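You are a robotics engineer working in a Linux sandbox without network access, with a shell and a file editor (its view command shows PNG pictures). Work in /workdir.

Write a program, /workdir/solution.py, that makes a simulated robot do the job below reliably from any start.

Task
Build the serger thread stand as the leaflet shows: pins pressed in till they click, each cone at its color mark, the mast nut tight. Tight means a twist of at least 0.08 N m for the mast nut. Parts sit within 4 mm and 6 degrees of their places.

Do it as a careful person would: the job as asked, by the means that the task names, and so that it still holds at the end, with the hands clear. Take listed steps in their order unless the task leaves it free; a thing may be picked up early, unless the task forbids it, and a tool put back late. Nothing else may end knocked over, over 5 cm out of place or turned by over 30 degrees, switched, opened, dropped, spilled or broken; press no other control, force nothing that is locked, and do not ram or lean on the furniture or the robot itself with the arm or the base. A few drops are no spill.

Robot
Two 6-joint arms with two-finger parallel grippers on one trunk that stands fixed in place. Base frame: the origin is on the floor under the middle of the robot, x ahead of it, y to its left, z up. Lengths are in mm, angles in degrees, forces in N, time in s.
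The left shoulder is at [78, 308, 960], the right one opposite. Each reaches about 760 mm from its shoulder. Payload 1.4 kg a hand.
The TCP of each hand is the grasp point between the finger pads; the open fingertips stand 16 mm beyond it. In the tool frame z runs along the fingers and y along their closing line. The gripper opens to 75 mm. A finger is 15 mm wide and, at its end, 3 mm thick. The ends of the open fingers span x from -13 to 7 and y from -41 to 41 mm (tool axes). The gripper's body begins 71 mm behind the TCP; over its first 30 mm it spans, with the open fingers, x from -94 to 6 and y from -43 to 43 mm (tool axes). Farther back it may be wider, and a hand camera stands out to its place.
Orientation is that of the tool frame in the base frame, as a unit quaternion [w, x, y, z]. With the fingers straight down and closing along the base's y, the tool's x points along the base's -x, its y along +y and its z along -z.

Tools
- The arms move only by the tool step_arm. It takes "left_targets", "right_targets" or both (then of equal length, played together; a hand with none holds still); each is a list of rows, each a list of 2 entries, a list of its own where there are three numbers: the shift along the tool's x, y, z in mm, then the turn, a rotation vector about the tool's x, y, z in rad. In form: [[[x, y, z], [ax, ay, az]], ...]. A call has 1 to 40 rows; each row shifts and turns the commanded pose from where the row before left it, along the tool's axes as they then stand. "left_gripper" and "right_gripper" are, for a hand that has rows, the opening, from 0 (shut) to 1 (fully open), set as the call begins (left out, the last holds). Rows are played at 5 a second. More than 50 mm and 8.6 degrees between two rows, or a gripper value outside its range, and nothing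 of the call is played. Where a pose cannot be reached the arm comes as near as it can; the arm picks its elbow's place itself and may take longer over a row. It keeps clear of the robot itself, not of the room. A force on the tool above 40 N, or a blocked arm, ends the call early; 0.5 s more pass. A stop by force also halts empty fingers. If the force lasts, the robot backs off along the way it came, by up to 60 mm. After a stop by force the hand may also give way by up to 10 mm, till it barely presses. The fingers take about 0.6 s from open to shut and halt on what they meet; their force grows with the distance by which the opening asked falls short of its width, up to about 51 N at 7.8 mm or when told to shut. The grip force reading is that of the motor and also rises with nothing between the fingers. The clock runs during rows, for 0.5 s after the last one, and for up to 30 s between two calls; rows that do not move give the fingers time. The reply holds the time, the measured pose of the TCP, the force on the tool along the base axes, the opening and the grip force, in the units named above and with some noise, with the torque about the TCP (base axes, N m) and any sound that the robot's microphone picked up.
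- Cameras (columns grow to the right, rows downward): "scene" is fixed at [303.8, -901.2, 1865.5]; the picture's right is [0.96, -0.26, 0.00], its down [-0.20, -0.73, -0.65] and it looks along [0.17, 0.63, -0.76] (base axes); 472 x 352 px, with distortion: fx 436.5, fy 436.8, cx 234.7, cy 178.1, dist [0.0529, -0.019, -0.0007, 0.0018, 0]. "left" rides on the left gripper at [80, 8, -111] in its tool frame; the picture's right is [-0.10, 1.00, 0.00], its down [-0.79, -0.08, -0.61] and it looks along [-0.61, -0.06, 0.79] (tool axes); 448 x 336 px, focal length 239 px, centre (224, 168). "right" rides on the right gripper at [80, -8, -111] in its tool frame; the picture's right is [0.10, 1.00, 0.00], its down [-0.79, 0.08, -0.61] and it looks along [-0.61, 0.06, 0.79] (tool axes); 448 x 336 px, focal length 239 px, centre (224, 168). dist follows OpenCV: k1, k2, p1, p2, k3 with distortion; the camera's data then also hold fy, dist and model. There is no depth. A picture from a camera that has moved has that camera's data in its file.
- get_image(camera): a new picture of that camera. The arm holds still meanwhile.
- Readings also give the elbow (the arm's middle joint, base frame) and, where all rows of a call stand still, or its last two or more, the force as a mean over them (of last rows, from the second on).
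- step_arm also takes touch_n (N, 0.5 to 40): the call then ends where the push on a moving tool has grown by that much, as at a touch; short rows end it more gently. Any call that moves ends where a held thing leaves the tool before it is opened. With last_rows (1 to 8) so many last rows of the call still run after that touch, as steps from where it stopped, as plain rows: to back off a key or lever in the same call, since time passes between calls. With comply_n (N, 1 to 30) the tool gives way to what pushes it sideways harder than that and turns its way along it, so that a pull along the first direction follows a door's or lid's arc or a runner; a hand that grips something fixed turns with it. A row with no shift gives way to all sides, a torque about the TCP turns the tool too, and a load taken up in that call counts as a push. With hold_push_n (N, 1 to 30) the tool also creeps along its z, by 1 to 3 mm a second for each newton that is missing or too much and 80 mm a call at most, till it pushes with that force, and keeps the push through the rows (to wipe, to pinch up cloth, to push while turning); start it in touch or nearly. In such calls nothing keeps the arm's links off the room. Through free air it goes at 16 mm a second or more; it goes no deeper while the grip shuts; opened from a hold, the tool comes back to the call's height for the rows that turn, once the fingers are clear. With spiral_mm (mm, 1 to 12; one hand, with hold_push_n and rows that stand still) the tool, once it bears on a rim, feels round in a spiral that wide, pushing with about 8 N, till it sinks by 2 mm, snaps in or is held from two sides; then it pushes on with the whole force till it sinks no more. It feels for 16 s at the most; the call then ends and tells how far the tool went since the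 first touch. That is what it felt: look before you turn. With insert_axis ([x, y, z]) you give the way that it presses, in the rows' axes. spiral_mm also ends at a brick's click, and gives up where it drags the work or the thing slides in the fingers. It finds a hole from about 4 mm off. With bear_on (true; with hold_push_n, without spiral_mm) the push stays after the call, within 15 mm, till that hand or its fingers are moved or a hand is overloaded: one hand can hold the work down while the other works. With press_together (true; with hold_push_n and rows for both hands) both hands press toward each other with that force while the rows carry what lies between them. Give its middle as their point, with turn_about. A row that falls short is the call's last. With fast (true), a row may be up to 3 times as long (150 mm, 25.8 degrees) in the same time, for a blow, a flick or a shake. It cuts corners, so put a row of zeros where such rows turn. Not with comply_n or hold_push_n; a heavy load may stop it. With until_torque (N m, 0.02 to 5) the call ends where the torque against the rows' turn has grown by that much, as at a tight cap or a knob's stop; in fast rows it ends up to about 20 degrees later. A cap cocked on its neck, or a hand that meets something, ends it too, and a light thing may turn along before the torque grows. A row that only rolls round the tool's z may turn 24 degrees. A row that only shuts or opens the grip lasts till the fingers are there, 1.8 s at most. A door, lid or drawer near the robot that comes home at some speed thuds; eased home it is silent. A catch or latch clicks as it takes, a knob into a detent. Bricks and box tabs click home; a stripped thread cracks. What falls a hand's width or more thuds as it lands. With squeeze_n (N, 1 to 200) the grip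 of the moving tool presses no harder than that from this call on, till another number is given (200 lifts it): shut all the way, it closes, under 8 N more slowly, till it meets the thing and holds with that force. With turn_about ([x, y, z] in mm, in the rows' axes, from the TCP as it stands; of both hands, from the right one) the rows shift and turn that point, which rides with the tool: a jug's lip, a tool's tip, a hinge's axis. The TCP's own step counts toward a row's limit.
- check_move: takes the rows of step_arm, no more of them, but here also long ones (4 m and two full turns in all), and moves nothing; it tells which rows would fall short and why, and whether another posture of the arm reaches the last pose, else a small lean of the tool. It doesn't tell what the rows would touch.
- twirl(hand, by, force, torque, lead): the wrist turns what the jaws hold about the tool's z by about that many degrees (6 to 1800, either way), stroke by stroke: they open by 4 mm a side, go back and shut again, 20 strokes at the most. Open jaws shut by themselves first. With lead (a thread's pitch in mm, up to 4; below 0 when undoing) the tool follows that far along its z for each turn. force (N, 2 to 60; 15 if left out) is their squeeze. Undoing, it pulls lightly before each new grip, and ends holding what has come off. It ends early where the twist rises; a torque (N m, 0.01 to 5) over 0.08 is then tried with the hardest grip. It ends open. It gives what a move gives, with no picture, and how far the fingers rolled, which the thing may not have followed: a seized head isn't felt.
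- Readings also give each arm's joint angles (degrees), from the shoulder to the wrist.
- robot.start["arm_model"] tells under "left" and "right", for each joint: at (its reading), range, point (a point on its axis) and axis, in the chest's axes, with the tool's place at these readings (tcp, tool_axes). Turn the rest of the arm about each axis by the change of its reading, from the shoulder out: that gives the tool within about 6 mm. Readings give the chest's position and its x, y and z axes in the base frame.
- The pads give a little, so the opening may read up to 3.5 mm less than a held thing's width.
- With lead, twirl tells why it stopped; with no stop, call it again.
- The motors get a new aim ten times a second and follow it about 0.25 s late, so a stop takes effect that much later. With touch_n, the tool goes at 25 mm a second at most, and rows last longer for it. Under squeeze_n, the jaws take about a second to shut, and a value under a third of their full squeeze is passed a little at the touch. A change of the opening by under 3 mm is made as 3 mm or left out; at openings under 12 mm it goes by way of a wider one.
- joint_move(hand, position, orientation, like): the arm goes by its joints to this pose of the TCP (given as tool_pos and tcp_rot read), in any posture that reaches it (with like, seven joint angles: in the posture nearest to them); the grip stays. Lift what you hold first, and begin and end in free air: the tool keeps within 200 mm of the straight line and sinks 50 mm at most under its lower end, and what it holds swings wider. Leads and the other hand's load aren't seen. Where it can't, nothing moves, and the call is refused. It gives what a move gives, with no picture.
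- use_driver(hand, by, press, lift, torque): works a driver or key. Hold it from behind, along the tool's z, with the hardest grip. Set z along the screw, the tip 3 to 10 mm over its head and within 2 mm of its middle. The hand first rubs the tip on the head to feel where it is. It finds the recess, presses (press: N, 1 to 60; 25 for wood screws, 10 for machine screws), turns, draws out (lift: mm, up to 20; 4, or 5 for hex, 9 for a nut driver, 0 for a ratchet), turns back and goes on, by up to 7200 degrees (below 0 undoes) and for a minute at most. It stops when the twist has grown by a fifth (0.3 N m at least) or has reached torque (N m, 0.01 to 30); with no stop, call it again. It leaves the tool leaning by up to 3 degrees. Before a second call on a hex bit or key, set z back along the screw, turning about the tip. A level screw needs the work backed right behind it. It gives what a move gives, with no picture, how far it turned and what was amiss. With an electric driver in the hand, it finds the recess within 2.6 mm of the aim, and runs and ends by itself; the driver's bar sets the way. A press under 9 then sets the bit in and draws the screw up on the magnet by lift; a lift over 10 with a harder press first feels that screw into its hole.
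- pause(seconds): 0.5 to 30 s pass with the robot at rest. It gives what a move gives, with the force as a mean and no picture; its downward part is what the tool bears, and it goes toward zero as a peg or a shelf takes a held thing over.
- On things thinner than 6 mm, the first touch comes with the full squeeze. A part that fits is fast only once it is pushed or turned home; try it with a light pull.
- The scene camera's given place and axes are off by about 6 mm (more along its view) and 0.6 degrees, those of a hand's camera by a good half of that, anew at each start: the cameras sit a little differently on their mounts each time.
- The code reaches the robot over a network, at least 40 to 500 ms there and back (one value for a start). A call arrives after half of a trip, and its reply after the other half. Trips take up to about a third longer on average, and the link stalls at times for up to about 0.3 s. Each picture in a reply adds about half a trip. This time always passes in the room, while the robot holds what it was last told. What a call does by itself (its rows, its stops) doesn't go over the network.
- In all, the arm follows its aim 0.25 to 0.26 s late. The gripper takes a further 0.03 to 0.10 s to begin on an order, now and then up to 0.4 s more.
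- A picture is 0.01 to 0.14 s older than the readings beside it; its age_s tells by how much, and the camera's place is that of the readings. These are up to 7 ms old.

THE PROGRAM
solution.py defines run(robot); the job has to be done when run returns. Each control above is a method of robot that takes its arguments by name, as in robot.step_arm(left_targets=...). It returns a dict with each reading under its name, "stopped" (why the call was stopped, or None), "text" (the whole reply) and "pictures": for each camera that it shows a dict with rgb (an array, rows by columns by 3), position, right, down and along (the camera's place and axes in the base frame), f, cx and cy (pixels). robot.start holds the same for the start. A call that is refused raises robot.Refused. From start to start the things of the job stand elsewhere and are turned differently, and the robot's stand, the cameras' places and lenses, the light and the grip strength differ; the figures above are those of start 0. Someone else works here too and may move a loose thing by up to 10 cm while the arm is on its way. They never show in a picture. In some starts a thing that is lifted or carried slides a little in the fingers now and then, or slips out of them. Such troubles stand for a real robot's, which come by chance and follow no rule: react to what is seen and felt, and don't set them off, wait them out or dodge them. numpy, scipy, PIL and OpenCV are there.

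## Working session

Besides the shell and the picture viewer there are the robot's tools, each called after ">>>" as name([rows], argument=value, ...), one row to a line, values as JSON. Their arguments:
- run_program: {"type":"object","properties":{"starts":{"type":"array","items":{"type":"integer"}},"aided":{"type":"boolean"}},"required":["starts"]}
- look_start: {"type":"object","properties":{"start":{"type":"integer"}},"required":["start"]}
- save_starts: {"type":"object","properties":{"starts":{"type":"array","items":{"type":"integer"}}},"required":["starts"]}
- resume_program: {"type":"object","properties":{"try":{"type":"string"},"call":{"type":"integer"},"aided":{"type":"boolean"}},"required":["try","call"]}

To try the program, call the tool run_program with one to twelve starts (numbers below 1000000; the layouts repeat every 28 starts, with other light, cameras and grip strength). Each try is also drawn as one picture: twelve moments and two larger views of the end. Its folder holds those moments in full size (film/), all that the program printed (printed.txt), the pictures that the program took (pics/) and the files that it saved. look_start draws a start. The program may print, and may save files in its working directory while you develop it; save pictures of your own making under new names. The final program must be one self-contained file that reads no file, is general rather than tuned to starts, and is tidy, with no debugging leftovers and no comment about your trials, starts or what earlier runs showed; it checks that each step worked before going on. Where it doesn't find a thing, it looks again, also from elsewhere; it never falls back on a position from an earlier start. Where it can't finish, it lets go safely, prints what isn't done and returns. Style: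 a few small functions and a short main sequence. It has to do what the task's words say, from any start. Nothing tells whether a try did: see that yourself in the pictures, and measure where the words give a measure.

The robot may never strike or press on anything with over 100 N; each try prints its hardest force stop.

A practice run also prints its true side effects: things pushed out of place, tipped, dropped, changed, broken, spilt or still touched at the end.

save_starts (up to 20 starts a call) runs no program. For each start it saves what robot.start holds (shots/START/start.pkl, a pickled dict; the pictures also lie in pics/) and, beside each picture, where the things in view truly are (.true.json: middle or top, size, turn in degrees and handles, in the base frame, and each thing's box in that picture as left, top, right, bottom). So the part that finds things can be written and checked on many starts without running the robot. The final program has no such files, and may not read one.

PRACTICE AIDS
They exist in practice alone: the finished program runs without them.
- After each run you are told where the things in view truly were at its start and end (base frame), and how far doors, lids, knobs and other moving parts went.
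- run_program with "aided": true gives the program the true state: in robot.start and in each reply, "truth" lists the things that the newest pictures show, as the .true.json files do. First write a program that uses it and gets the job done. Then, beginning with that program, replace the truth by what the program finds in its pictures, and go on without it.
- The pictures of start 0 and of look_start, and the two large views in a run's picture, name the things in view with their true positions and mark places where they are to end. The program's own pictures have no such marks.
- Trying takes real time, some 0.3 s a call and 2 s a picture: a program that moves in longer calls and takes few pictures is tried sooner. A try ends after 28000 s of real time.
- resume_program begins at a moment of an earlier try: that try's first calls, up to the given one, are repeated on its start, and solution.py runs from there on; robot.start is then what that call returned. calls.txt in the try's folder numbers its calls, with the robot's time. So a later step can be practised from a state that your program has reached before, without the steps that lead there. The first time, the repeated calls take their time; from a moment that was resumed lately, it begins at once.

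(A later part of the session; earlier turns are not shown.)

View /workdir/runs/012_start19/film.png

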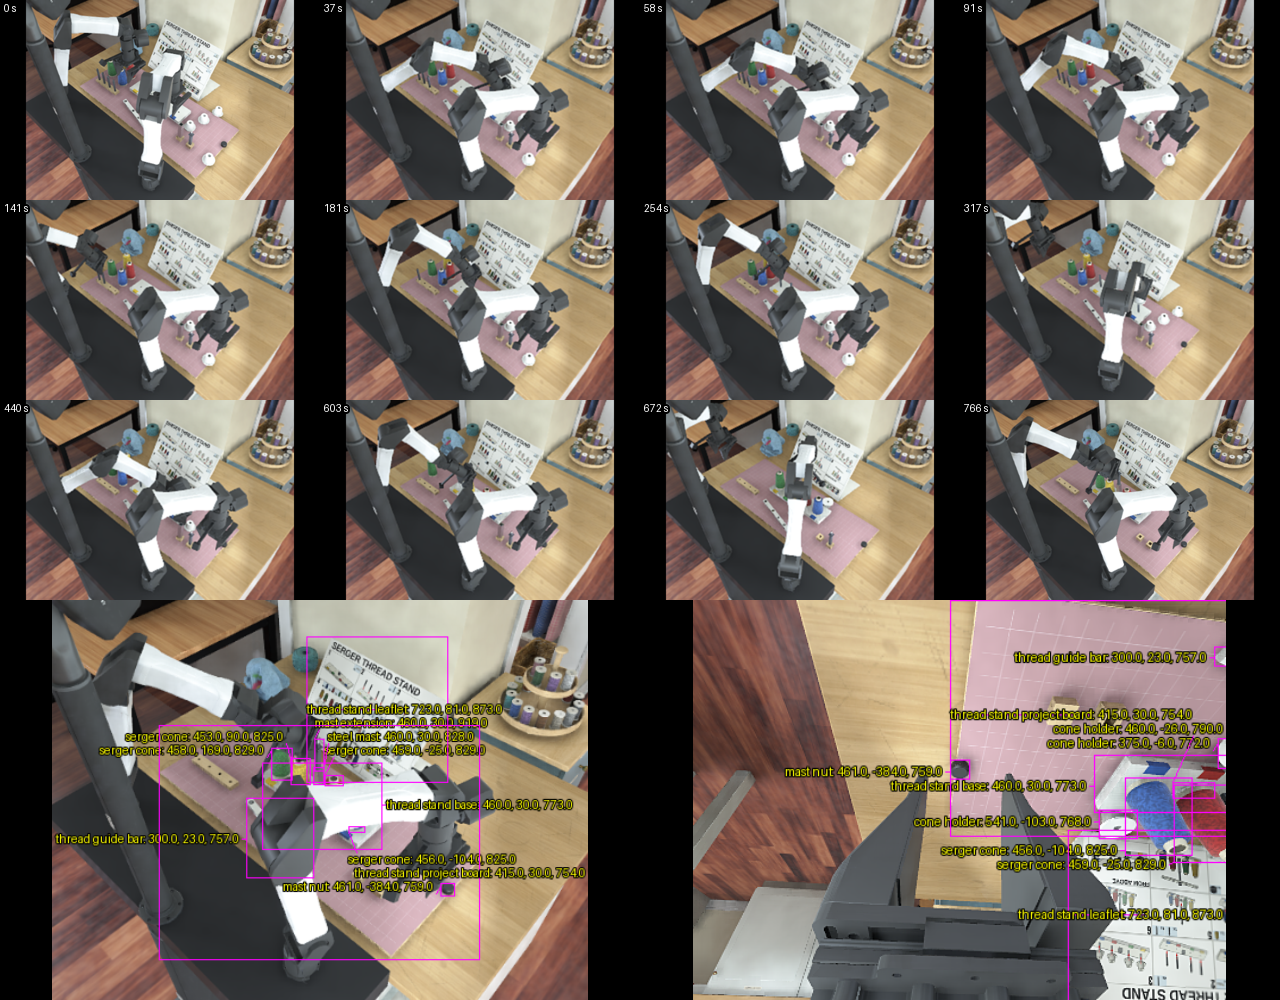

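```bash
cd /workdir; ls; ls src runs; wc -l src/*; cat build.sh; cat src/a_geo.py src/b_shapes.py
```

```text
ba.py
build.sh
err.py
err2.py
errs.pkl
fba.py
kin.py
model0.py
mont.py
ov.py
par.json
pics
poses.pkl
runs
shots
solution.py
src
start0
t1.py
t2.py
t3.py
t4.py
t5.py
t6.py
tools.py
v
vis.py
runs:
002_start1
004_start0
005_start0
005_start25
005_start7
006_start25
007_start25
007_start3
008_start25
009_start17
009_start25
010_start17
010_start25
011_start25
012_start19
012_start25

src:
a_geo.py
b_shapes.py
c_map.py
d_arm.py
x_dbg.py
x_exp.py
x_run.py
   85 src/a_geo.py
   79 src/b_shapes.py
  228 src/c_map.py
  236 src/d_arm.py
   20 src/x_dbg.py
  111 src/x_exp.py
   52 src/x_run.py
  811 total
#!/bin/bash
# usage: build.sh tail.py...
cd /workdir; cat src/a_geo.py src/b_shapes.py src/c_map.py src/d_arm.py "$@" > solution.py
"""Builds the serger thread stand with two arms, guided by the hand cameras."""
import itertools

import cv2
import numpy as np
from scipy.spatial import ConvexHull
from scipy.spatial.transform import Rotation

inv, norm = np.linalg.inv, np.linalg.norm


# ---------------------------------------------------------------- poses (4 x 4, mm)

def shift(x=0., y=0., z=0.):
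    T = np.tile(np.eye(4), np.broadcast(x, y, z).shape + (1, 1))
    T[..., 0, 3], T[..., 1, 3], T[..., 2, 3] = x, y, z
    return T


def turn(axis, degrees):
    i, j = {'x': (1, 2), 'y': (2, 0), 'z': (0, 1)}[axis]
    a = np.radians(degrees)
    T = shift(0 * a)
    T[..., i, i] = T[..., j, j] = np.cos(a)
    T[..., j, i], T[..., i, j] = np.sin(a), -np.sin(a)
    return T


def twist(v):
    """The pose for a shift and a rotation vector."""
    T = shift(*v[:3])
    T[:3, :3] = Rotation.from_rotvec(v[3:]).as_matrix()
    return T


def untwist(T):
    return np.r_[T[:3, 3], Rotation.from_matrix(T[:3, :3]).as_rotvec()]


def apply(T, points):
    return np.asarray(points, float) @ np.swapaxes(T[..., :3, :3], -1, -2) + T[..., None, :3, 3]


def unit(v):
    return v / (norm(v, axis=-1, keepdims=True) + 1e-12)


def grid(*axes):
    return np.array(list(itertools.product(*axes)), float)


# ---------------------------------------------------------------- arm kinematics

LIMITS = np.array([[-140, -88, -76, -88, -88, -118], [140, 118, 88, 88, 88, 118]])
DOWN = turn('y', 180)


def links(root, q):
    """Frames of the six joints and of the tool, for joint angles q (..., 6)."""
    steps = [('z', shift()), ('y', shift(20)), ('y', shift(z=264)), ('y', shift(245, 0, 60)),
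             ('z', shift(74)), ('z', turn('y', 90))]
    frames = [root]
    for k, (axis, offset) in enumerate(steps):
        frames.append(frames[-1] @ offset @ turn(axis, q[..., k]))
    return frames[1:] + [frames[-1] @ shift(44, 0, 166.3)]


def solve(root, T):
    """Joint angles for tool poses T, and how many degrees they have left to their limits."""
    T = inv(root) @ T @ shift(-44, 0, -166.3)
    swing = np.degrees(np.arctan2(T[..., 1, 3], T[..., 0, 3]))
    T = turn('z', -swing) @ T
    pitch, side = np.arctan2(-T[..., 2, 2], T[..., 0, 2]), np.arcsin(T[..., 1, 2].clip(-1, 1))
    x, z = T[..., 0, 3] - 20 - 74 * np.cos(pitch), T[..., 2, 3] + 74 * np.sin(pitch)
    fore, span = np.hypot(245, 60), np.hypot(x, z)
    bend = np.arccos(((span ** 2 - 264 ** 2 - fore ** 2) / (2 * 264 * fore)).clip(-1, 1))
    upper = np.degrees(np.arctan2(x, z) - np.arctan2(fore * np.sin(bend), 264 + fore * np.cos(bend)))
    elbow = np.degrees(bend - np.arctan2(245, 60))
    pitch, side = np.degrees(pitch), np.degrees(side)
    rest = turn('y', -90) @ turn('z', -side) @ turn('y', -pitch) @ T
    roll = np.degrees(np.arctan2(rest[..., 1, 0], rest[..., 0, 0]))
    q = np.stack([swing, upper, elbow, pitch - upper - elbow, side, roll], -1)
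    room = np.minimum(q - LIMITS[0], LIMITS[1] - q)
    room[..., 2] = np.minimum(LIMITS[1, 2] - elbow, (264 + fore - span) / 2)
    return q, room.min(-1)


# ---------------------------------------------------------------- shapes

class Solid:
    """A convex body: its face planes, and samples along its edges (place, step, two normals)."""

    def __init__(self, corners, step=3.):
        corners = np.asarray(corners, float)
        hull = ConvexHull(corners)
        self.corners = corners[hull.vertices]
        self.planes = hull.equations[np.unique(hull.equations.round(4), axis=0, return_index=True)[1]]
        edges = []
        for i, k in itertools.product(range(len(hull.neighbors)), range(3)):
            j = hull.neighbors[i, k]
            normals = hull.equations[[i, j], :3]
            if j > i and normals[0] @ normals[1] < .99999:
                a, b = corners[np.delete(hull.simplices[i], k)]
                n = round(norm(b - a) / step + .4)
                edges += [np.r_[a + (b - a) * (t + .5) / n, (b - a) / n, normals.ravel()] for t in range(n)]
        self.edges = np.array(edges)

    def distance(self, points):
        return (points @ self.planes[:, :3].T + self.planes[:, 3]).max(-1)

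    def hides(self, eye, points, margin):
        a = self.planes[:, :3] @ eye + self.planes[:, 3] - margin
        b = points @ self.planes[:, :3].T + self.planes[:, 3] - margin
        t = a / (a - b + 1e-12)
        return np.where(a > 0, np.where(b > 0, 2, t), 0).max(1) < np.where((a <= 0) & (b > 0), t, 1).min(1)


def box(xs, ys, zs, step=3.):
    return Solid(grid(xs, ys, zs), step)


def square(width, z0, z1, x=0., y=0.):
    return box((x - width / 2, x + width / 2), (y - width / 2, y + width / 2), (z0, z1), 2.)


def lathe(*profile, x=0., y=0., sides=24):
    a = np.arange(sides) * 2 * np.pi / sides
    return Solid([(x + r * np.cos(t), y + r * np.sin(t), z) for r, z in profile for t in a])


def bore(radius, z, x=0., y=0.):
    return lathe((radius, z - .1), (radius, z + .1), x=x, y=y, sides=16)


def fingers(opening):
    """The two fingers in the tool frame."""
    cuts = [(14.2, -6.3, 0, 2.7, 2.7), (-12, -28.7, .7, 7.5, 4), (-50.5, -63, 3.3, 23.4, 12), (-63, -63, 3.3, 23.4, 12)]
    return [Solid([(x, side * (opening / 2 + y), z) for z, rear, inner, front_y, rear_y in piece
                   for x, y in ((6, inner), (6, front_y), (rear, inner), (rear, rear_y))], 1.5)
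            for side in (1, -1) for piece in (cuts[:2], cuts[1:])]


# The kit. The board's frame has its origin on the middle of the mat; a part's lies on the middle of its foot.
MAT, TABLE, DECK, ROW = (175, 420), -11, 21.7, 45
MARKS = {'blue': -138, 'red': -56, 'green': 56, 'yellow': 138}
RACK = [(-70, 227 + 46 * k) for k in range(4)]
BLOCKS = {'mast': (-65, -240), 'extension': (-65, -300)}
SHAPES = {
    'mat': [box((-175, 173.7), (-420, 419), (-.1, 0), 8.)],
    'racks': [box((-86, -54), (211, 381), (0, 14))] + [square(29.2, 0, 17.6, *xy) for xy in BLOCKS.values()],
    'base': [box((-5, 95), (-180, 180), (3, DECK)), square(21.8, DECK, 43.6, ROW), square(11.85, 43.5, 43.7, ROW)]
    + [bore(3.9, DECK, ROW, y) for y in MARKS.values()]
    + [box((-5.1, 10), (y - 15.8, y + 15.8), (12.1, DECK + .1)) for y in MARKS.values()],
    'pin': [lathe((3.7, 0), (3.7, 12), sides=16), lathe((5.73, 12), (5.73, 89.8), (3.9, 92), sides=16)],
    'holder': [lathe((29.2, 0), (29.2, 3.9)), lathe((20.4, 3.9), (17, 34)), bore(5.6, 34)],
    'cone': [lathe((26.1, 0), (26.1, 9.9)), lathe((27.5, 9.9), (19.9, 96.6)), lathe((12.9, 96.6), (12.3, 105)),
             bore(9.2, 105)],
    'mast': [square(11.7, 0, 17.6), square(18.6, 17.6, 110), square(11.9, 109.9, 110.1)],
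    'extension': [square(11.8, 0, 86.8), square(19.4, 86.8, 89.8), square(9.9, 89.8, 100.9),
                  lathe((3, 100.9), (3, 111.8), sides=12)],
    'bar': [box((-10.1, 10.1), (-152, 152), (0, 12)), square(10.1, -.1, 12.1)]
    + [bore(6.7, z, 0, y) for y in MARKS.values() for z in (0, 12)],
    'nut': [lathe((13.5, 0), (13.5, 16))],
}
```

```bash
cd /workdir; cat src/c_map.py
```

```text
# ---------------------------------------------------------------- where things are: one Kalman filter

FOCAL, CENTRE = 239.1, np.array([223.5, 167.5])


def adjoint(T):
    A = np.kron(np.eye(2), T[:3, :3])
    A[:3, 3:] = np.cross(T[:3, 3], T[:3, :3].T).T
    return A


def spread(mm, degrees):
    """A pose's covariance from standard deviations along and about its axes."""
    return np.diag(np.r_[np.ones(3) * mm, np.radians(np.ones(3) * degrees)] ** 2)


def pixels(points):
    return points[..., :2] / np.maximum(points[..., 2:], 1) * FOCAL + CENTRE


class Body:
    """Something with an estimated pose in its parent's frame (the board's, if it has none)."""

    def __init__(self, world, kind, local, doubt, parent=None):
        self.world, self.kind, self.local, self.parent = world, kind, local, parent
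        self.slot = world.enrol(self, doubt)
        self.shape(SHAPES.get(kind, []))
        self.known, self.match, self.colour = True, None, None

    def shape(self, solids):
        self.solids = solids
        if solids:
            self.edges = np.vstack([s.edges for s in solids])
            corners = np.vstack([s.corners for s in solids])
            self.low, self.high = corners.min(0), corners.max(0)

    @property
    def pose(self):
        return self.local if self.parent is None else self.parent.pose @ self.local

    def put(self, pose, doubt, parent=None):
        self.parent, self.known = parent, True
        self.local = pose if parent is None else inv(parent.pose) @ pose
        cov = self.world.cov
        cov[self.slot], cov[:, self.slot] = 0, 0
        cov[self.slot, self.slot] = doubt

    def nudge(self, step):
        self.local = self.local @ twist(step)

    def effect(self):
        return np.eye(6)

    def sensitivity(self):
        """How the filter's variables move this body, as a twist in the board's frame."""
        G = np.zeros((6, len(self.world.cov))) if self.parent is None else self.parent.sensitivity()
        G[:, self.slot] += adjoint(self.pose) @ self.effect()
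        return G


class Shot:
    """A hand camera's picture with its gradients."""

    def __init__(self, rgb):
        self.rgb = rgb
        smooth = cv2.GaussianBlur(rgb.astype(np.float32), (0, 0), .7)
        self.gx, self.gy = cv2.Sobel(smooth, -1, 1, 0, scale=1 / 8), cv2.Sobel(smooth, -1, 0, 1, scale=1 / 8)
        self.ridges = np.array([self.ridge(np.cos(a), np.sin(a)) for a in np.arange(8) * np.pi / 8])

    def ridge(self, c, s):
        g = norm(self.gx * c + self.gy * s, axis=2) - norm(self.gy * c - self.gx * s, axis=2)
        return cv2.GaussianBlur(cv2.dilate(((g - 2) / 14).clip(0, 1).astype(np.float32), np.ones((2, 2))), (0, 0), 1)

    def support(self, uv, normals):
        """How strongly the picture shows edges with these normals near these pixels."""
        way = np.round(np.arctan2(normals[..., 1], normals[..., 0]) * 8 / np.pi).astype(int) % 8
        u, v = np.moveaxis(np.round(uv).astype(int).clip(0, (447, 335)), -1, 0)
        return self.ridges[way, v, u]

    def offsets(self, uv, normals, reach):
        """The distance along each normal to the likeliest edge, and that edge's weight."""
        steps = np.arange(-reach - .5, reach + .6, .5)
        at = (uv[:, None] + steps[:, None] * normals[:, None]).astype(np.float32)
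        gx, gy = (cv2.remap(g, at, None, cv2.INTER_LINEAR) for g in (self.gx, self.gy))
        c, s = normals.T[:, :, None, None]
        across, along = norm(gx * c + gy * s, axis=2), norm(gy * c - gx * s, axis=2)
        mid = across[:, 1:-1]
        peaks = (mid >= across[:, :-2]) & (mid > across[:, 2:]) & (mid > 1.5 * along[:, 1:-1]) & (mid > 3.5)
        score = peaks * np.sqrt(mid) * np.exp(-.5 * (steps[1:-1] / (.6 * reach)) ** 2)
        i, j = np.arange(len(uv)), score.argmax(1)
        before, top, after = across[i, j], across[i, j + 1], across[i, j + 2]
        return (steps[j + 1] + .25 * (before - after) / np.minimum(before - 2 * top + after, -1e-6),
                (score[i, j] > 0) * np.minimum(top / 14, 1))


def outline(body, T):
    """A body's edge samples that show from a camera (T: body to camera): points, image normals, weights."""
    eye, edges = inv(T)[:3, 3], body.edges
    rays = unit(eye - edges[:, :3])
    a, b = (rays * edges[:, 6:9]).sum(1), (rays * edges[:, 9:]).sum(1)
    crease = ((edges[:, 6:9] * edges[:, 9:]).sum(1) < .85) & (body.kind != 'fingers')
    seen = apply(T, edges[:, :3])
    edges = edges[((a * b < 0) | crease & (a > 0)) & (seen[:, 2] > 25) & (abs(pixels(seen) - CENTRE) < CENTRE - 4).all(1)]
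    for solid in body.solids:
        edges = edges[~solid.hides(eye, edges[:, :3], -.25)]
    along = pixels(apply(T, edges[:, :3] + edges[:, 3:6])) - pixels(apply(T, edges[:, :3]))
    return edges[:, :3], unit(along[:, ::-1] * (1, -1)), np.minimum(norm(along, axis=1) / 2.5, 1)


def jacobian(T, points, normals):
    """How a twist of a body moves its points along their image normals."""
    seen = apply(T, points)
    z = seen[:, 2:]
    g = FOCAL / z * np.c_[normals, -(normals * seen[:, :2]).sum(1, keepdims=True) / z] @ T[:3, :3]
    return np.c_[g, np.cross(points, g)]


class World:
    """All bodies and the joint covariance of their poses."""

    def __init__(self):
        self.bodies, self.cov, self.random = [], np.zeros((0, 0)), np.random.default_rng(0)

    def enrol(self, body, doubt):
        n = len(self.cov)
        self.bodies.append(body)
        self.cov = np.pad(self.cov, (0, len(doubt)))
        self.cov[n:, n:] = doubt
        return slice(n, len(self.cov))

    def nudge(self, step):
        for body in self.bodies:
            if step[body.slot].any():
                body.nudge(step[body.slot])

    def present(self):
        return [b for b in self.bodies if b.known and b.solids]

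    def covered(self, eye, points, body):
        """Which points are hidden from the eye by bodies other than this one."""
        hidden = np.zeros(len(points), bool)
        for other in self.present():
            if other is body or other.kind == 'mat' or not len(points):
                continue
            back = inv(other.pose)
            origin, ends = apply(back, [eye])[0], apply(back, points)
            with np.errstate(all='ignore'):
                a, b = (other.low - 4 - origin) / (ends - origin), (other.high + 4 - origin) / (ends - origin)
            near = np.flatnonzero(np.minimum(a, b).max(1).clip(0) < np.maximum(a, b).min(1).clip(None, 1))
            for solid in other.solids if len(near) else ():
                hidden[near] |= solid.hides(origin, ends[near], 2 if other.kind == 'hand' else -.25)
        return hidden

    def visible(self, camera, body):
        points, normals, weights = outline(body, inv(camera) @ body.pose)
        if body.kind == 'fingers':
            keep = (points[:, 2] > -58) & (points[:, 0] > -42)
        else:
            keep = ~self.covered(camera[:3, 3], apply(body.pose, points), body)
        return points[keep], normals[keep], weights[keep]

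    def seek(self, shot, camera, bodies):
        """The likeliest of many draws from the filter's doubt, as a step of its variables."""
        first, marks = bodies[0], [(b, *self.visible(camera.pose, b)) for b in bodies]
        points = np.vstack([apply(inv(first.pose) @ b.pose, p) for b, p, _, _ in marks])
        normals, weights = (np.concatenate([m[k] for m in marks]) for k in (2, 3))
        G = adjoint(inv(first.pose)) @ (first.sensitivity() - camera.sensitivity())
        doubt, T = G @ self.cov @ G.T + spread(.05, .01), inv(camera.pose) @ first.pose
        J = jacobian(T, points, normals)
        if weights.sum() < 8 or ((J @ doubt) * J).sum(1).mean() < 1:
            return np.zeros(len(self.cov))
        some = self.random.permutation(len(points))[:200]
        root, best = np.linalg.cholesky(doubt), np.zeros((1, 6))
        for count, size in ((4000, 1.3), (1500, .4), (600, .12)):
            draws = best[self.random.integers(len(best), size=count)] + size * self.random.normal(size=(count, 6))
            twists = draws @ root.T
            moved = points[some] + twists[:, None, :3] + np.cross(twists[:, None, 3:], points[some])
            score = shot.support(pixels(apply(T, moved)), normals[some]) @ weights[some] / weights[some].sum()
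            best = draws[np.argsort(.004 * (draws ** 2).sum(1) - score)[:12]]
        return self.cov @ G.T @ np.linalg.solve(doubt, root @ best[0])

    def fit(self, shot, camera, bodies, total, reaches):
        """Draws the bodies' outlines onto the picture's edges; total is the step from the prior so far."""
        size = len(self.cov)
        for reach in reaches:
            rows, eye = [], camera.sensitivity()
            for body in bodies:
                body.match = None
                points, normals, weights = self.visible(camera.pose, body)
                if weights.sum() > 4:
                    T = inv(camera.pose) @ body.pose
                    rows.append((body, adjoint(inv(body.pose)) @ (body.sensitivity() - eye), jacobian(T, points, normals),
                                 weights, *shot.offsets(pixels(apply(T, points)), normals, reach)))
            step, H = np.zeros(size), np.zeros((size, size))
            for _ in range(3):
                H, g = np.zeros((size, size)), np.zeros(size)
                for body, G, J, weights, offsets, strength in rows:
                    miss = offsets - J @ (G @ step)
                    JW = J.T * (2 * weights * strength / (1 + (miss / (.3 * reach)) ** 2) ** 2)
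                    damp = G.T @ inv(np.eye(6) + JW @ J @ spread(.15, .02))
                    H, g = H + damp @ JW @ J @ G, g + damp @ JW @ offsets
                    body.match = weights @ ((abs(miss) < .9) & (strength > 0)) / weights.sum()
                step = np.linalg.solve(np.eye(size) + self.cov @ H, self.cov @ g - total)
            self.nudge(step)
            total += step
        return H

    def update(self, shot, camera, anchors, loose):
        """Takes in a picture: first the camera by the bodies that stay put, then the loose ones."""
        total, H = np.zeros(len(self.cov)), None
        if anchors:
            total = self.seek(shot, camera, anchors)
            self.nudge(total)
            H = self.fit(shot, camera, anchors, total, (4, 3, 2))
        prior = self.cov
        if anchors:
            self.cov = np.linalg.solve(np.eye(len(H)) + prior @ H, prior)
        for body in loose:
            step = self.seek(shot, camera, [body])
            self.nudge(step)
            total += step
        self.cov = prior
        H = self.fit(shot, camera, anchors + loose, total, (3, 2, 2, 1.5))
        self.cov = np.linalg.solve(np.eye(len(H)) + prior @ H, prior)
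        self.cov = (self.cov + self.cov.T) / 2
        shot.pose = camera.pose
```

```bash
cd /workdir; cat src/d_arm.py
```

```text
# ---------------------------------------------------------------- arms

LAG = np.array([.17, .4, .35, .3, .22, .18])  # degrees by which friction holds each joint back
GIVE = np.degrees(1 / np.array([80, 80, 80, 10, 10, 10]))  # degrees by which a joint yields to 1 N m
FLEX = .095  # and what it yields beyond its reading


class Trouble(Exception):
    """A step did not work."""


def hand_balls(opening, side):
    """Balls (x, y, z, radius) that fill the hand, in the tool frame."""
    balls = []
    for z in (13, 6, -2, -12, -24, -37, -50):
        rear, thick = np.interp(z, (-50, 14), (-63, -6)), np.interp(z, (-50, -12, 14), (20, 7, 2.8))
        for x in np.linspace(6 - thick / 2, rear + thick / 3, int(3 - z / 14)):
            balls += [(x, s * (opening / 2 + thick / 2), z, thick / 2 + .5) for s in (1, -1)]
    width = max(opening / 2 + 10, 30)
    balls += [(x, y, -74, 17) for x in (-5, -30, -55, -80) for y in np.linspace(-width, width, 4)]
    balls += [(-85, y, -107, 20) for y in (-15, 15)] + [(-44, 0, z, 36) for z in (-110, -140, -170)]
    return np.array(balls + [(86, 8 * side, -119, 24), (55, 5 * side, -125, 14), (25, 0, -125, 14), (0, 0, -125, 14)])


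def clearance(balls, bodies):
    """The least distance from each set of balls (..., n, 4) to the bodies; 30 at most."""
    flat = balls.reshape(-1, 4)
    gaps = np.full(len(flat), 30.)
    for body in bodies:
        points = apply(inv(body.pose), flat[:, :3])
        near = np.flatnonzero(np.maximum(body.low - points, points - body.high).max(1) < flat[:, 3] + 20)
        for solid in body.solids if len(near) else ():
            gaps[near] = np.minimum(gaps[near], solid.distance(points[near]) - flat[near, 3])
    return gaps.reshape(balls.shape[:-1]).min(-1)


def carried(T, balls):
    return np.concatenate([apply(T, balls[:, :3]), np.broadcast_to(balls[:, 3:], T.shape[:-2] + (len(balls), 1))], -1)


def between(a, b, mm=40., degrees=7.):
    """Poses along the straight way from a to b, without a."""
    v = untwist(inv(a) @ b)
    n = int(max(norm(v[:3]) / mm, np.degrees(norm(v[3:])) / degrees)) + 1
    return [a @ twist(v * k / n) for k in range(1, n + 1)]


class Arm(Body):
    """An arm and its tool. The filter learns how the true tool differs from the readings."""

    def __init__(self, world, robot, trunk, name):
        self.robot, self.name, self.side = robot, name, 1 if name == 'left' else -1
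        self.root = shift(60, 300 * self.side, 960)
        sizes = np.r_[[3] * 3, [.03] * 3, [1] * 5, [.15] * 5, .15, .08, .06, .08, .1, .1, .1]
        super().__init__(world, 'hand', shift(), np.diag(sizes ** 2), trunk)
        self.error, self.jitter = np.zeros(len(sizes)), sizes[-6:]
        self.q, self.way, self.effort, self.load, self.opening = None, np.zeros(6), np.zeros(6), None, None
        along, right = unit(np.array([-80, -8. * self.side, 104])), unit(np.array([-8. * self.side, 80, 0]))
        mount = shift(80, 8 * self.side, -111)
        mount[:3, :3] = np.c_[right, np.cross(along, right), along]
        self.camera = Body(world, 'camera', mount, adjoint(inv(mount)) @ spread((3.5, 2.5, 4), .06)
                           @ adjoint(inv(mount)).T + spread(0, .2), self)
        self.read(robot.start)
        self.aim = None

    def read(self, reply):
        w, x, y, z = reply[self.name + '_tcp_rot']
        self.reading = twist(np.r_[reply[self.name + '_tool_pos'], Rotation.from_quat([x, y, z, w]).as_rotvec()])
        self.force, self.joints = np.array(reply[self.name + '_contact_force']), reply[self.name + '_joint angles']
        q = solve(self.root, self.reading)[0]
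        if self.q is not None:
            self.way = (self.way + (q - self.q) / .2).clip(-1, 1)
            keep, cov = np.ones(len(self.world.cov)), self.world.cov
            last = np.arange(self.slot.stop - 6, self.slot.stop)
            keep[last] = np.exp(-norm(q - self.q) / 3)
            cov *= np.outer(keep, keep)
            cov[last, last] += (1 - keep[last] ** 2) * self.jitter ** 2
            self.error *= keep[self.slot]
        self.q, self.features = q, self.error_model(q, self.way)
        self.bent = links(self.root, q - FLEX * self.effort)[-1]
        self.nudge(0)
        opening = reply[self.name + '_opening']
        if self.opening is None or abs(opening - self.opening) > .5:
            self.opening = opening
            self.shape(fingers(opening) + [box((-94, 9), (-62, 62), (-100, -58), 50), box((-100, -12), (-32, 32), (-205, -100), 50),
                                           box((-12, 106), (-24, 24), (-145, -130), 50)])

    def error_model(self, q, way):
        """The tool's twist for each error: its seat, joint offsets, sag, the first joint's play, jitter."""
        *frames, tool = links(self.root, q)
        places, axes = np.array([f[:3, 3] for f in frames]), np.array([f[:3, k] for f, k in zip(frames, (2, 1, 1, 1, 2, 2))])
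        J = np.radians(np.c_[np.cross(axes, tool[:3, 3] - places) @ tool[:3, :3], axes @ tool[:3, :3]].T)
        masses = [((places[1] + places[2]) / 2, 1, 1), ((places[2] + places[3]) / 2, 1, 2), (places[3], .4, 2),
                  (places[4], .4, 3), ((places[5] + tool[:3, 3]) / 2, .7, 5)]
        loads = [sum(m * np.cross(c - places[i], (0, 0, -.0098)) @ axes[i] for c, m, j in masses if j >= i) for i in range(6)]
        return np.c_[np.eye(6), J[:, :5], (J * loads)[:, :5], J[:, 0] * way[0], J]

    def torques(self, q, force, point, moment=(0, 0, 0)):
        """The joint torques with which the arm exerts a force (N) at a point of the board, and a moment (N m)."""
        frames = [self.parent.pose @ f for f in links(self.root, q)]
        return np.array([f[:3, k] @ (np.cross(point - f[:3, 3], force) / 1000 + moment) for f, k in zip(frames, (2, 1, 1, 1, 2, 2))])

    def effect(self):
        return self.features

    def nudge(self, step):
        self.error = self.error + step
        self.local = self.bent @ twist(self.features @ self.error)

    def rough(self, T):
        """Joint angles and their room for tool poses on the board, with the error as it is now."""
        return solve(self.root, inv(self.parent.pose) @ T @ inv(self.local) @ self.bent)

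    def angles(self, T, way=np.zeros(6)):
        """The joint readings at which the true tool is at T."""
        q = self.rough(T)[0]
        return solve(self.root, inv(self.parent.pose) @ T @ inv(twist(self.error_model(q, way) @ self.error)))[0]

    def call(self, tool, **arguments):
        reply = getattr(self.robot, tool)(**arguments)
        for arm in self.world.arms:
            arm.read(reply)
        return reply

    def step(self, rows, opening=None, **options):
        """Plays rows (twists); after a call that feels its way, the commanded pose is no longer known."""
        if opening is not None:
            options[self.name + '_gripper'] = float(np.clip(opening / 75, 0, 1))
        options[self.name + '_targets'] = [[[float(v) for v in row[:3]], [float(v) for v in row[3:]]] for row in rows]
        reply = self.call('step_arm', **options)
        if reply['stopped'] or {'hold_push_n', 'comply_n'} & set(options):
            self.aim, self.effort = None, np.zeros(6)
            self.read(reply)
        elif self.aim is not None:
            for row in rows:
                self.aim = self.aim @ twist(row)
        return reply

    def sync(self):
        if self.aim is None:
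            x, y, z, w = Rotation.from_matrix(self.reading[:3, :3]).as_quat()
            aim = self.reading
            self.call('joint_move', hand=self.name, position=aim[:3, 3].tolist(), orientation=[w, x, y, z], like=self.joints)
            self.aim = aim

    def play(self, qs, mm=40., **options):
        """Commands these joint angles one after the other."""
        poses = [self.reading if self.aim is None else self.aim]
        for q in qs:
            poses += between(poses[-1], links(self.root, q)[-1], mm)
        rows = [untwist(inv(a) @ b) for a, b in zip(poses, poses[1:])]
        for k in range(0, len(rows), 40):
            reply = self.step(rows[k:k + 40], **options)
            if reply['stopped']:
                break
        return reply

    def follow(self, poses, force=(0, 0, 0), point=(0, 0, 0), moment=(0, 0, 0), **options):
        """Takes the tool through these poses, leading each joint by its friction and by the push that is wanted."""
        before = self.effort
        self.effort = self.torques(self.rough(poses[-1])[0], force, np.array(point), np.array(moment))
        qs = np.array([self.q - FLEX * before] + [self.angles(T) for T in poses])
        share = (np.arange(1, len(qs)) / min(len(poses), 6)).clip(0, 1)[:, None]
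        leads = LAG * (np.diff(qs, axis=0) / .1).clip(-1, 1) + (GIVE + FLEX) * (before + share * (self.effort - before))
        return self.play(qs[1:] + leads, **options)

    def line(self, T, mm=15., **options):
        return self.follow(between(self.pose, T, mm), **options)

    def settle(self, T, point=(0, 0, 0), within=.7):
        """Corrects the pose until this point of the tool is at its place."""
        for _ in range(4):
            if norm(apply(T, [point]) - apply(self.pose, [point])) < within:
                break
            miss = self.angles(T, self.way) - self.q
            way = np.where(abs(miss) > .06, np.sign(miss), self.way)
            aim = self.q if self.aim is None else solve(self.root, self.aim)[0]
            self.play([aim + miss + .7 * LAG * (way - self.way)])

    def grip(self, opening, squeeze=200):
        return self.step(np.zeros((3, 6)), opening, squeeze_n=squeeze)

    def balls(self, q, opening):
        """Balls around the hand and the forearm for joint angles q (..., 6)."""
        frames = [self.parent.pose @ f for f in links(self.root, q)]
        tool = frames[6] @ inv(self.bent) @ self.local
        return np.concatenate([carried(tool, hand_balls(opening, self.side)),
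                               carried(frames[3], np.array([(0, 0, 0, 42.), (40, 0, 0, 40), (-60, 0, 0, 36), (-120, 0, 0, 36)]))], -2), tool

    def obstacles(self, *ignored):
        return [b for b in self.world.present() if b is not self and b.parent is not self and b not in ignored]

    def free(self, a, b, margin):
        """Whether the joints can go straight from a to b."""
        qs = np.linspace(a, b, int(abs(b - a).max() / 2.5) + 2)
        balls, tool = self.balls(qs, self.opening)
        if self.load:
            points = self.load.edges[::len(self.load.edges) // 60, :3]
            balls = np.concatenate([balls, carried(tool @ self.load.local, np.c_[points, np.ones(len(points))])], -2)
        gaps = clearance(balls, self.obstacles())
        way = norm(np.diff(tool[:, :3, 3], axis=0), axis=1).cumsum()
        way = np.r_[0, way]
        return (gaps >= np.minimum(margin, np.minimum(gaps[0] + .15 * way, gaps[-1] + .15 * (way[-1] - way)) - .5)).all() and gaps.min() > 0

    def route(self, goal, margin=18):
        """Joint angles that lead to the goal without touching anything."""
        start = self.q
        if self.free(start, goal, margin):
            return [goal]
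        random = self.world.random
        ends = links(self.root, np.array([start, goal]))[-1]
        for attempt in range(300):
            size = 30 + attempt
            lifted = shift(*(random.normal(size=(3, 2)) * size * .4 + [[-.3 * size], [0], [size]])) @ ends
            vias, room = solve(self.root, lifted)
            vias = (vias + random.normal(size=(2, 6)) * size * .08).clip(LIMITS[0] + 6, LIMITS[1] - (6, 6, 6, 6, 6, 6))
            vias[:, 2] = vias[:, 2].clip(-55, 80)
            for path in ([vias.mean(0)], list(vias)):
                stops = [start, *path, goal]
                if all(self.free(a, b, margin * (1 - attempt / 500)) for a, b in zip(stops, stops[1:])):
                    return stops[1:]
        raise Trouble('no free way for the %s arm' % self.name)

    def travel(self, T):
        self.sync()
        stops = [self.q] + self.route(self.angles(T))
        qs = np.vstack([np.linspace(a, b, int(abs(b - a).max() / 4.5) + 2)[1:] for a, b in zip(stops, stops[1:])])
        qs[-1] += LAG * (stops[-1] - stops[-2]).clip(-1, 1)
        reply = self.play(qs)
        if reply['stopped']:
            raise Trouble('the %s arm was stopped: %s' % (self.name, reply['stopped']))

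    def snap(self):
        return Shot(self.robot.get_image(camera=self.name)['pictures'][self.name]['rgb'])
```

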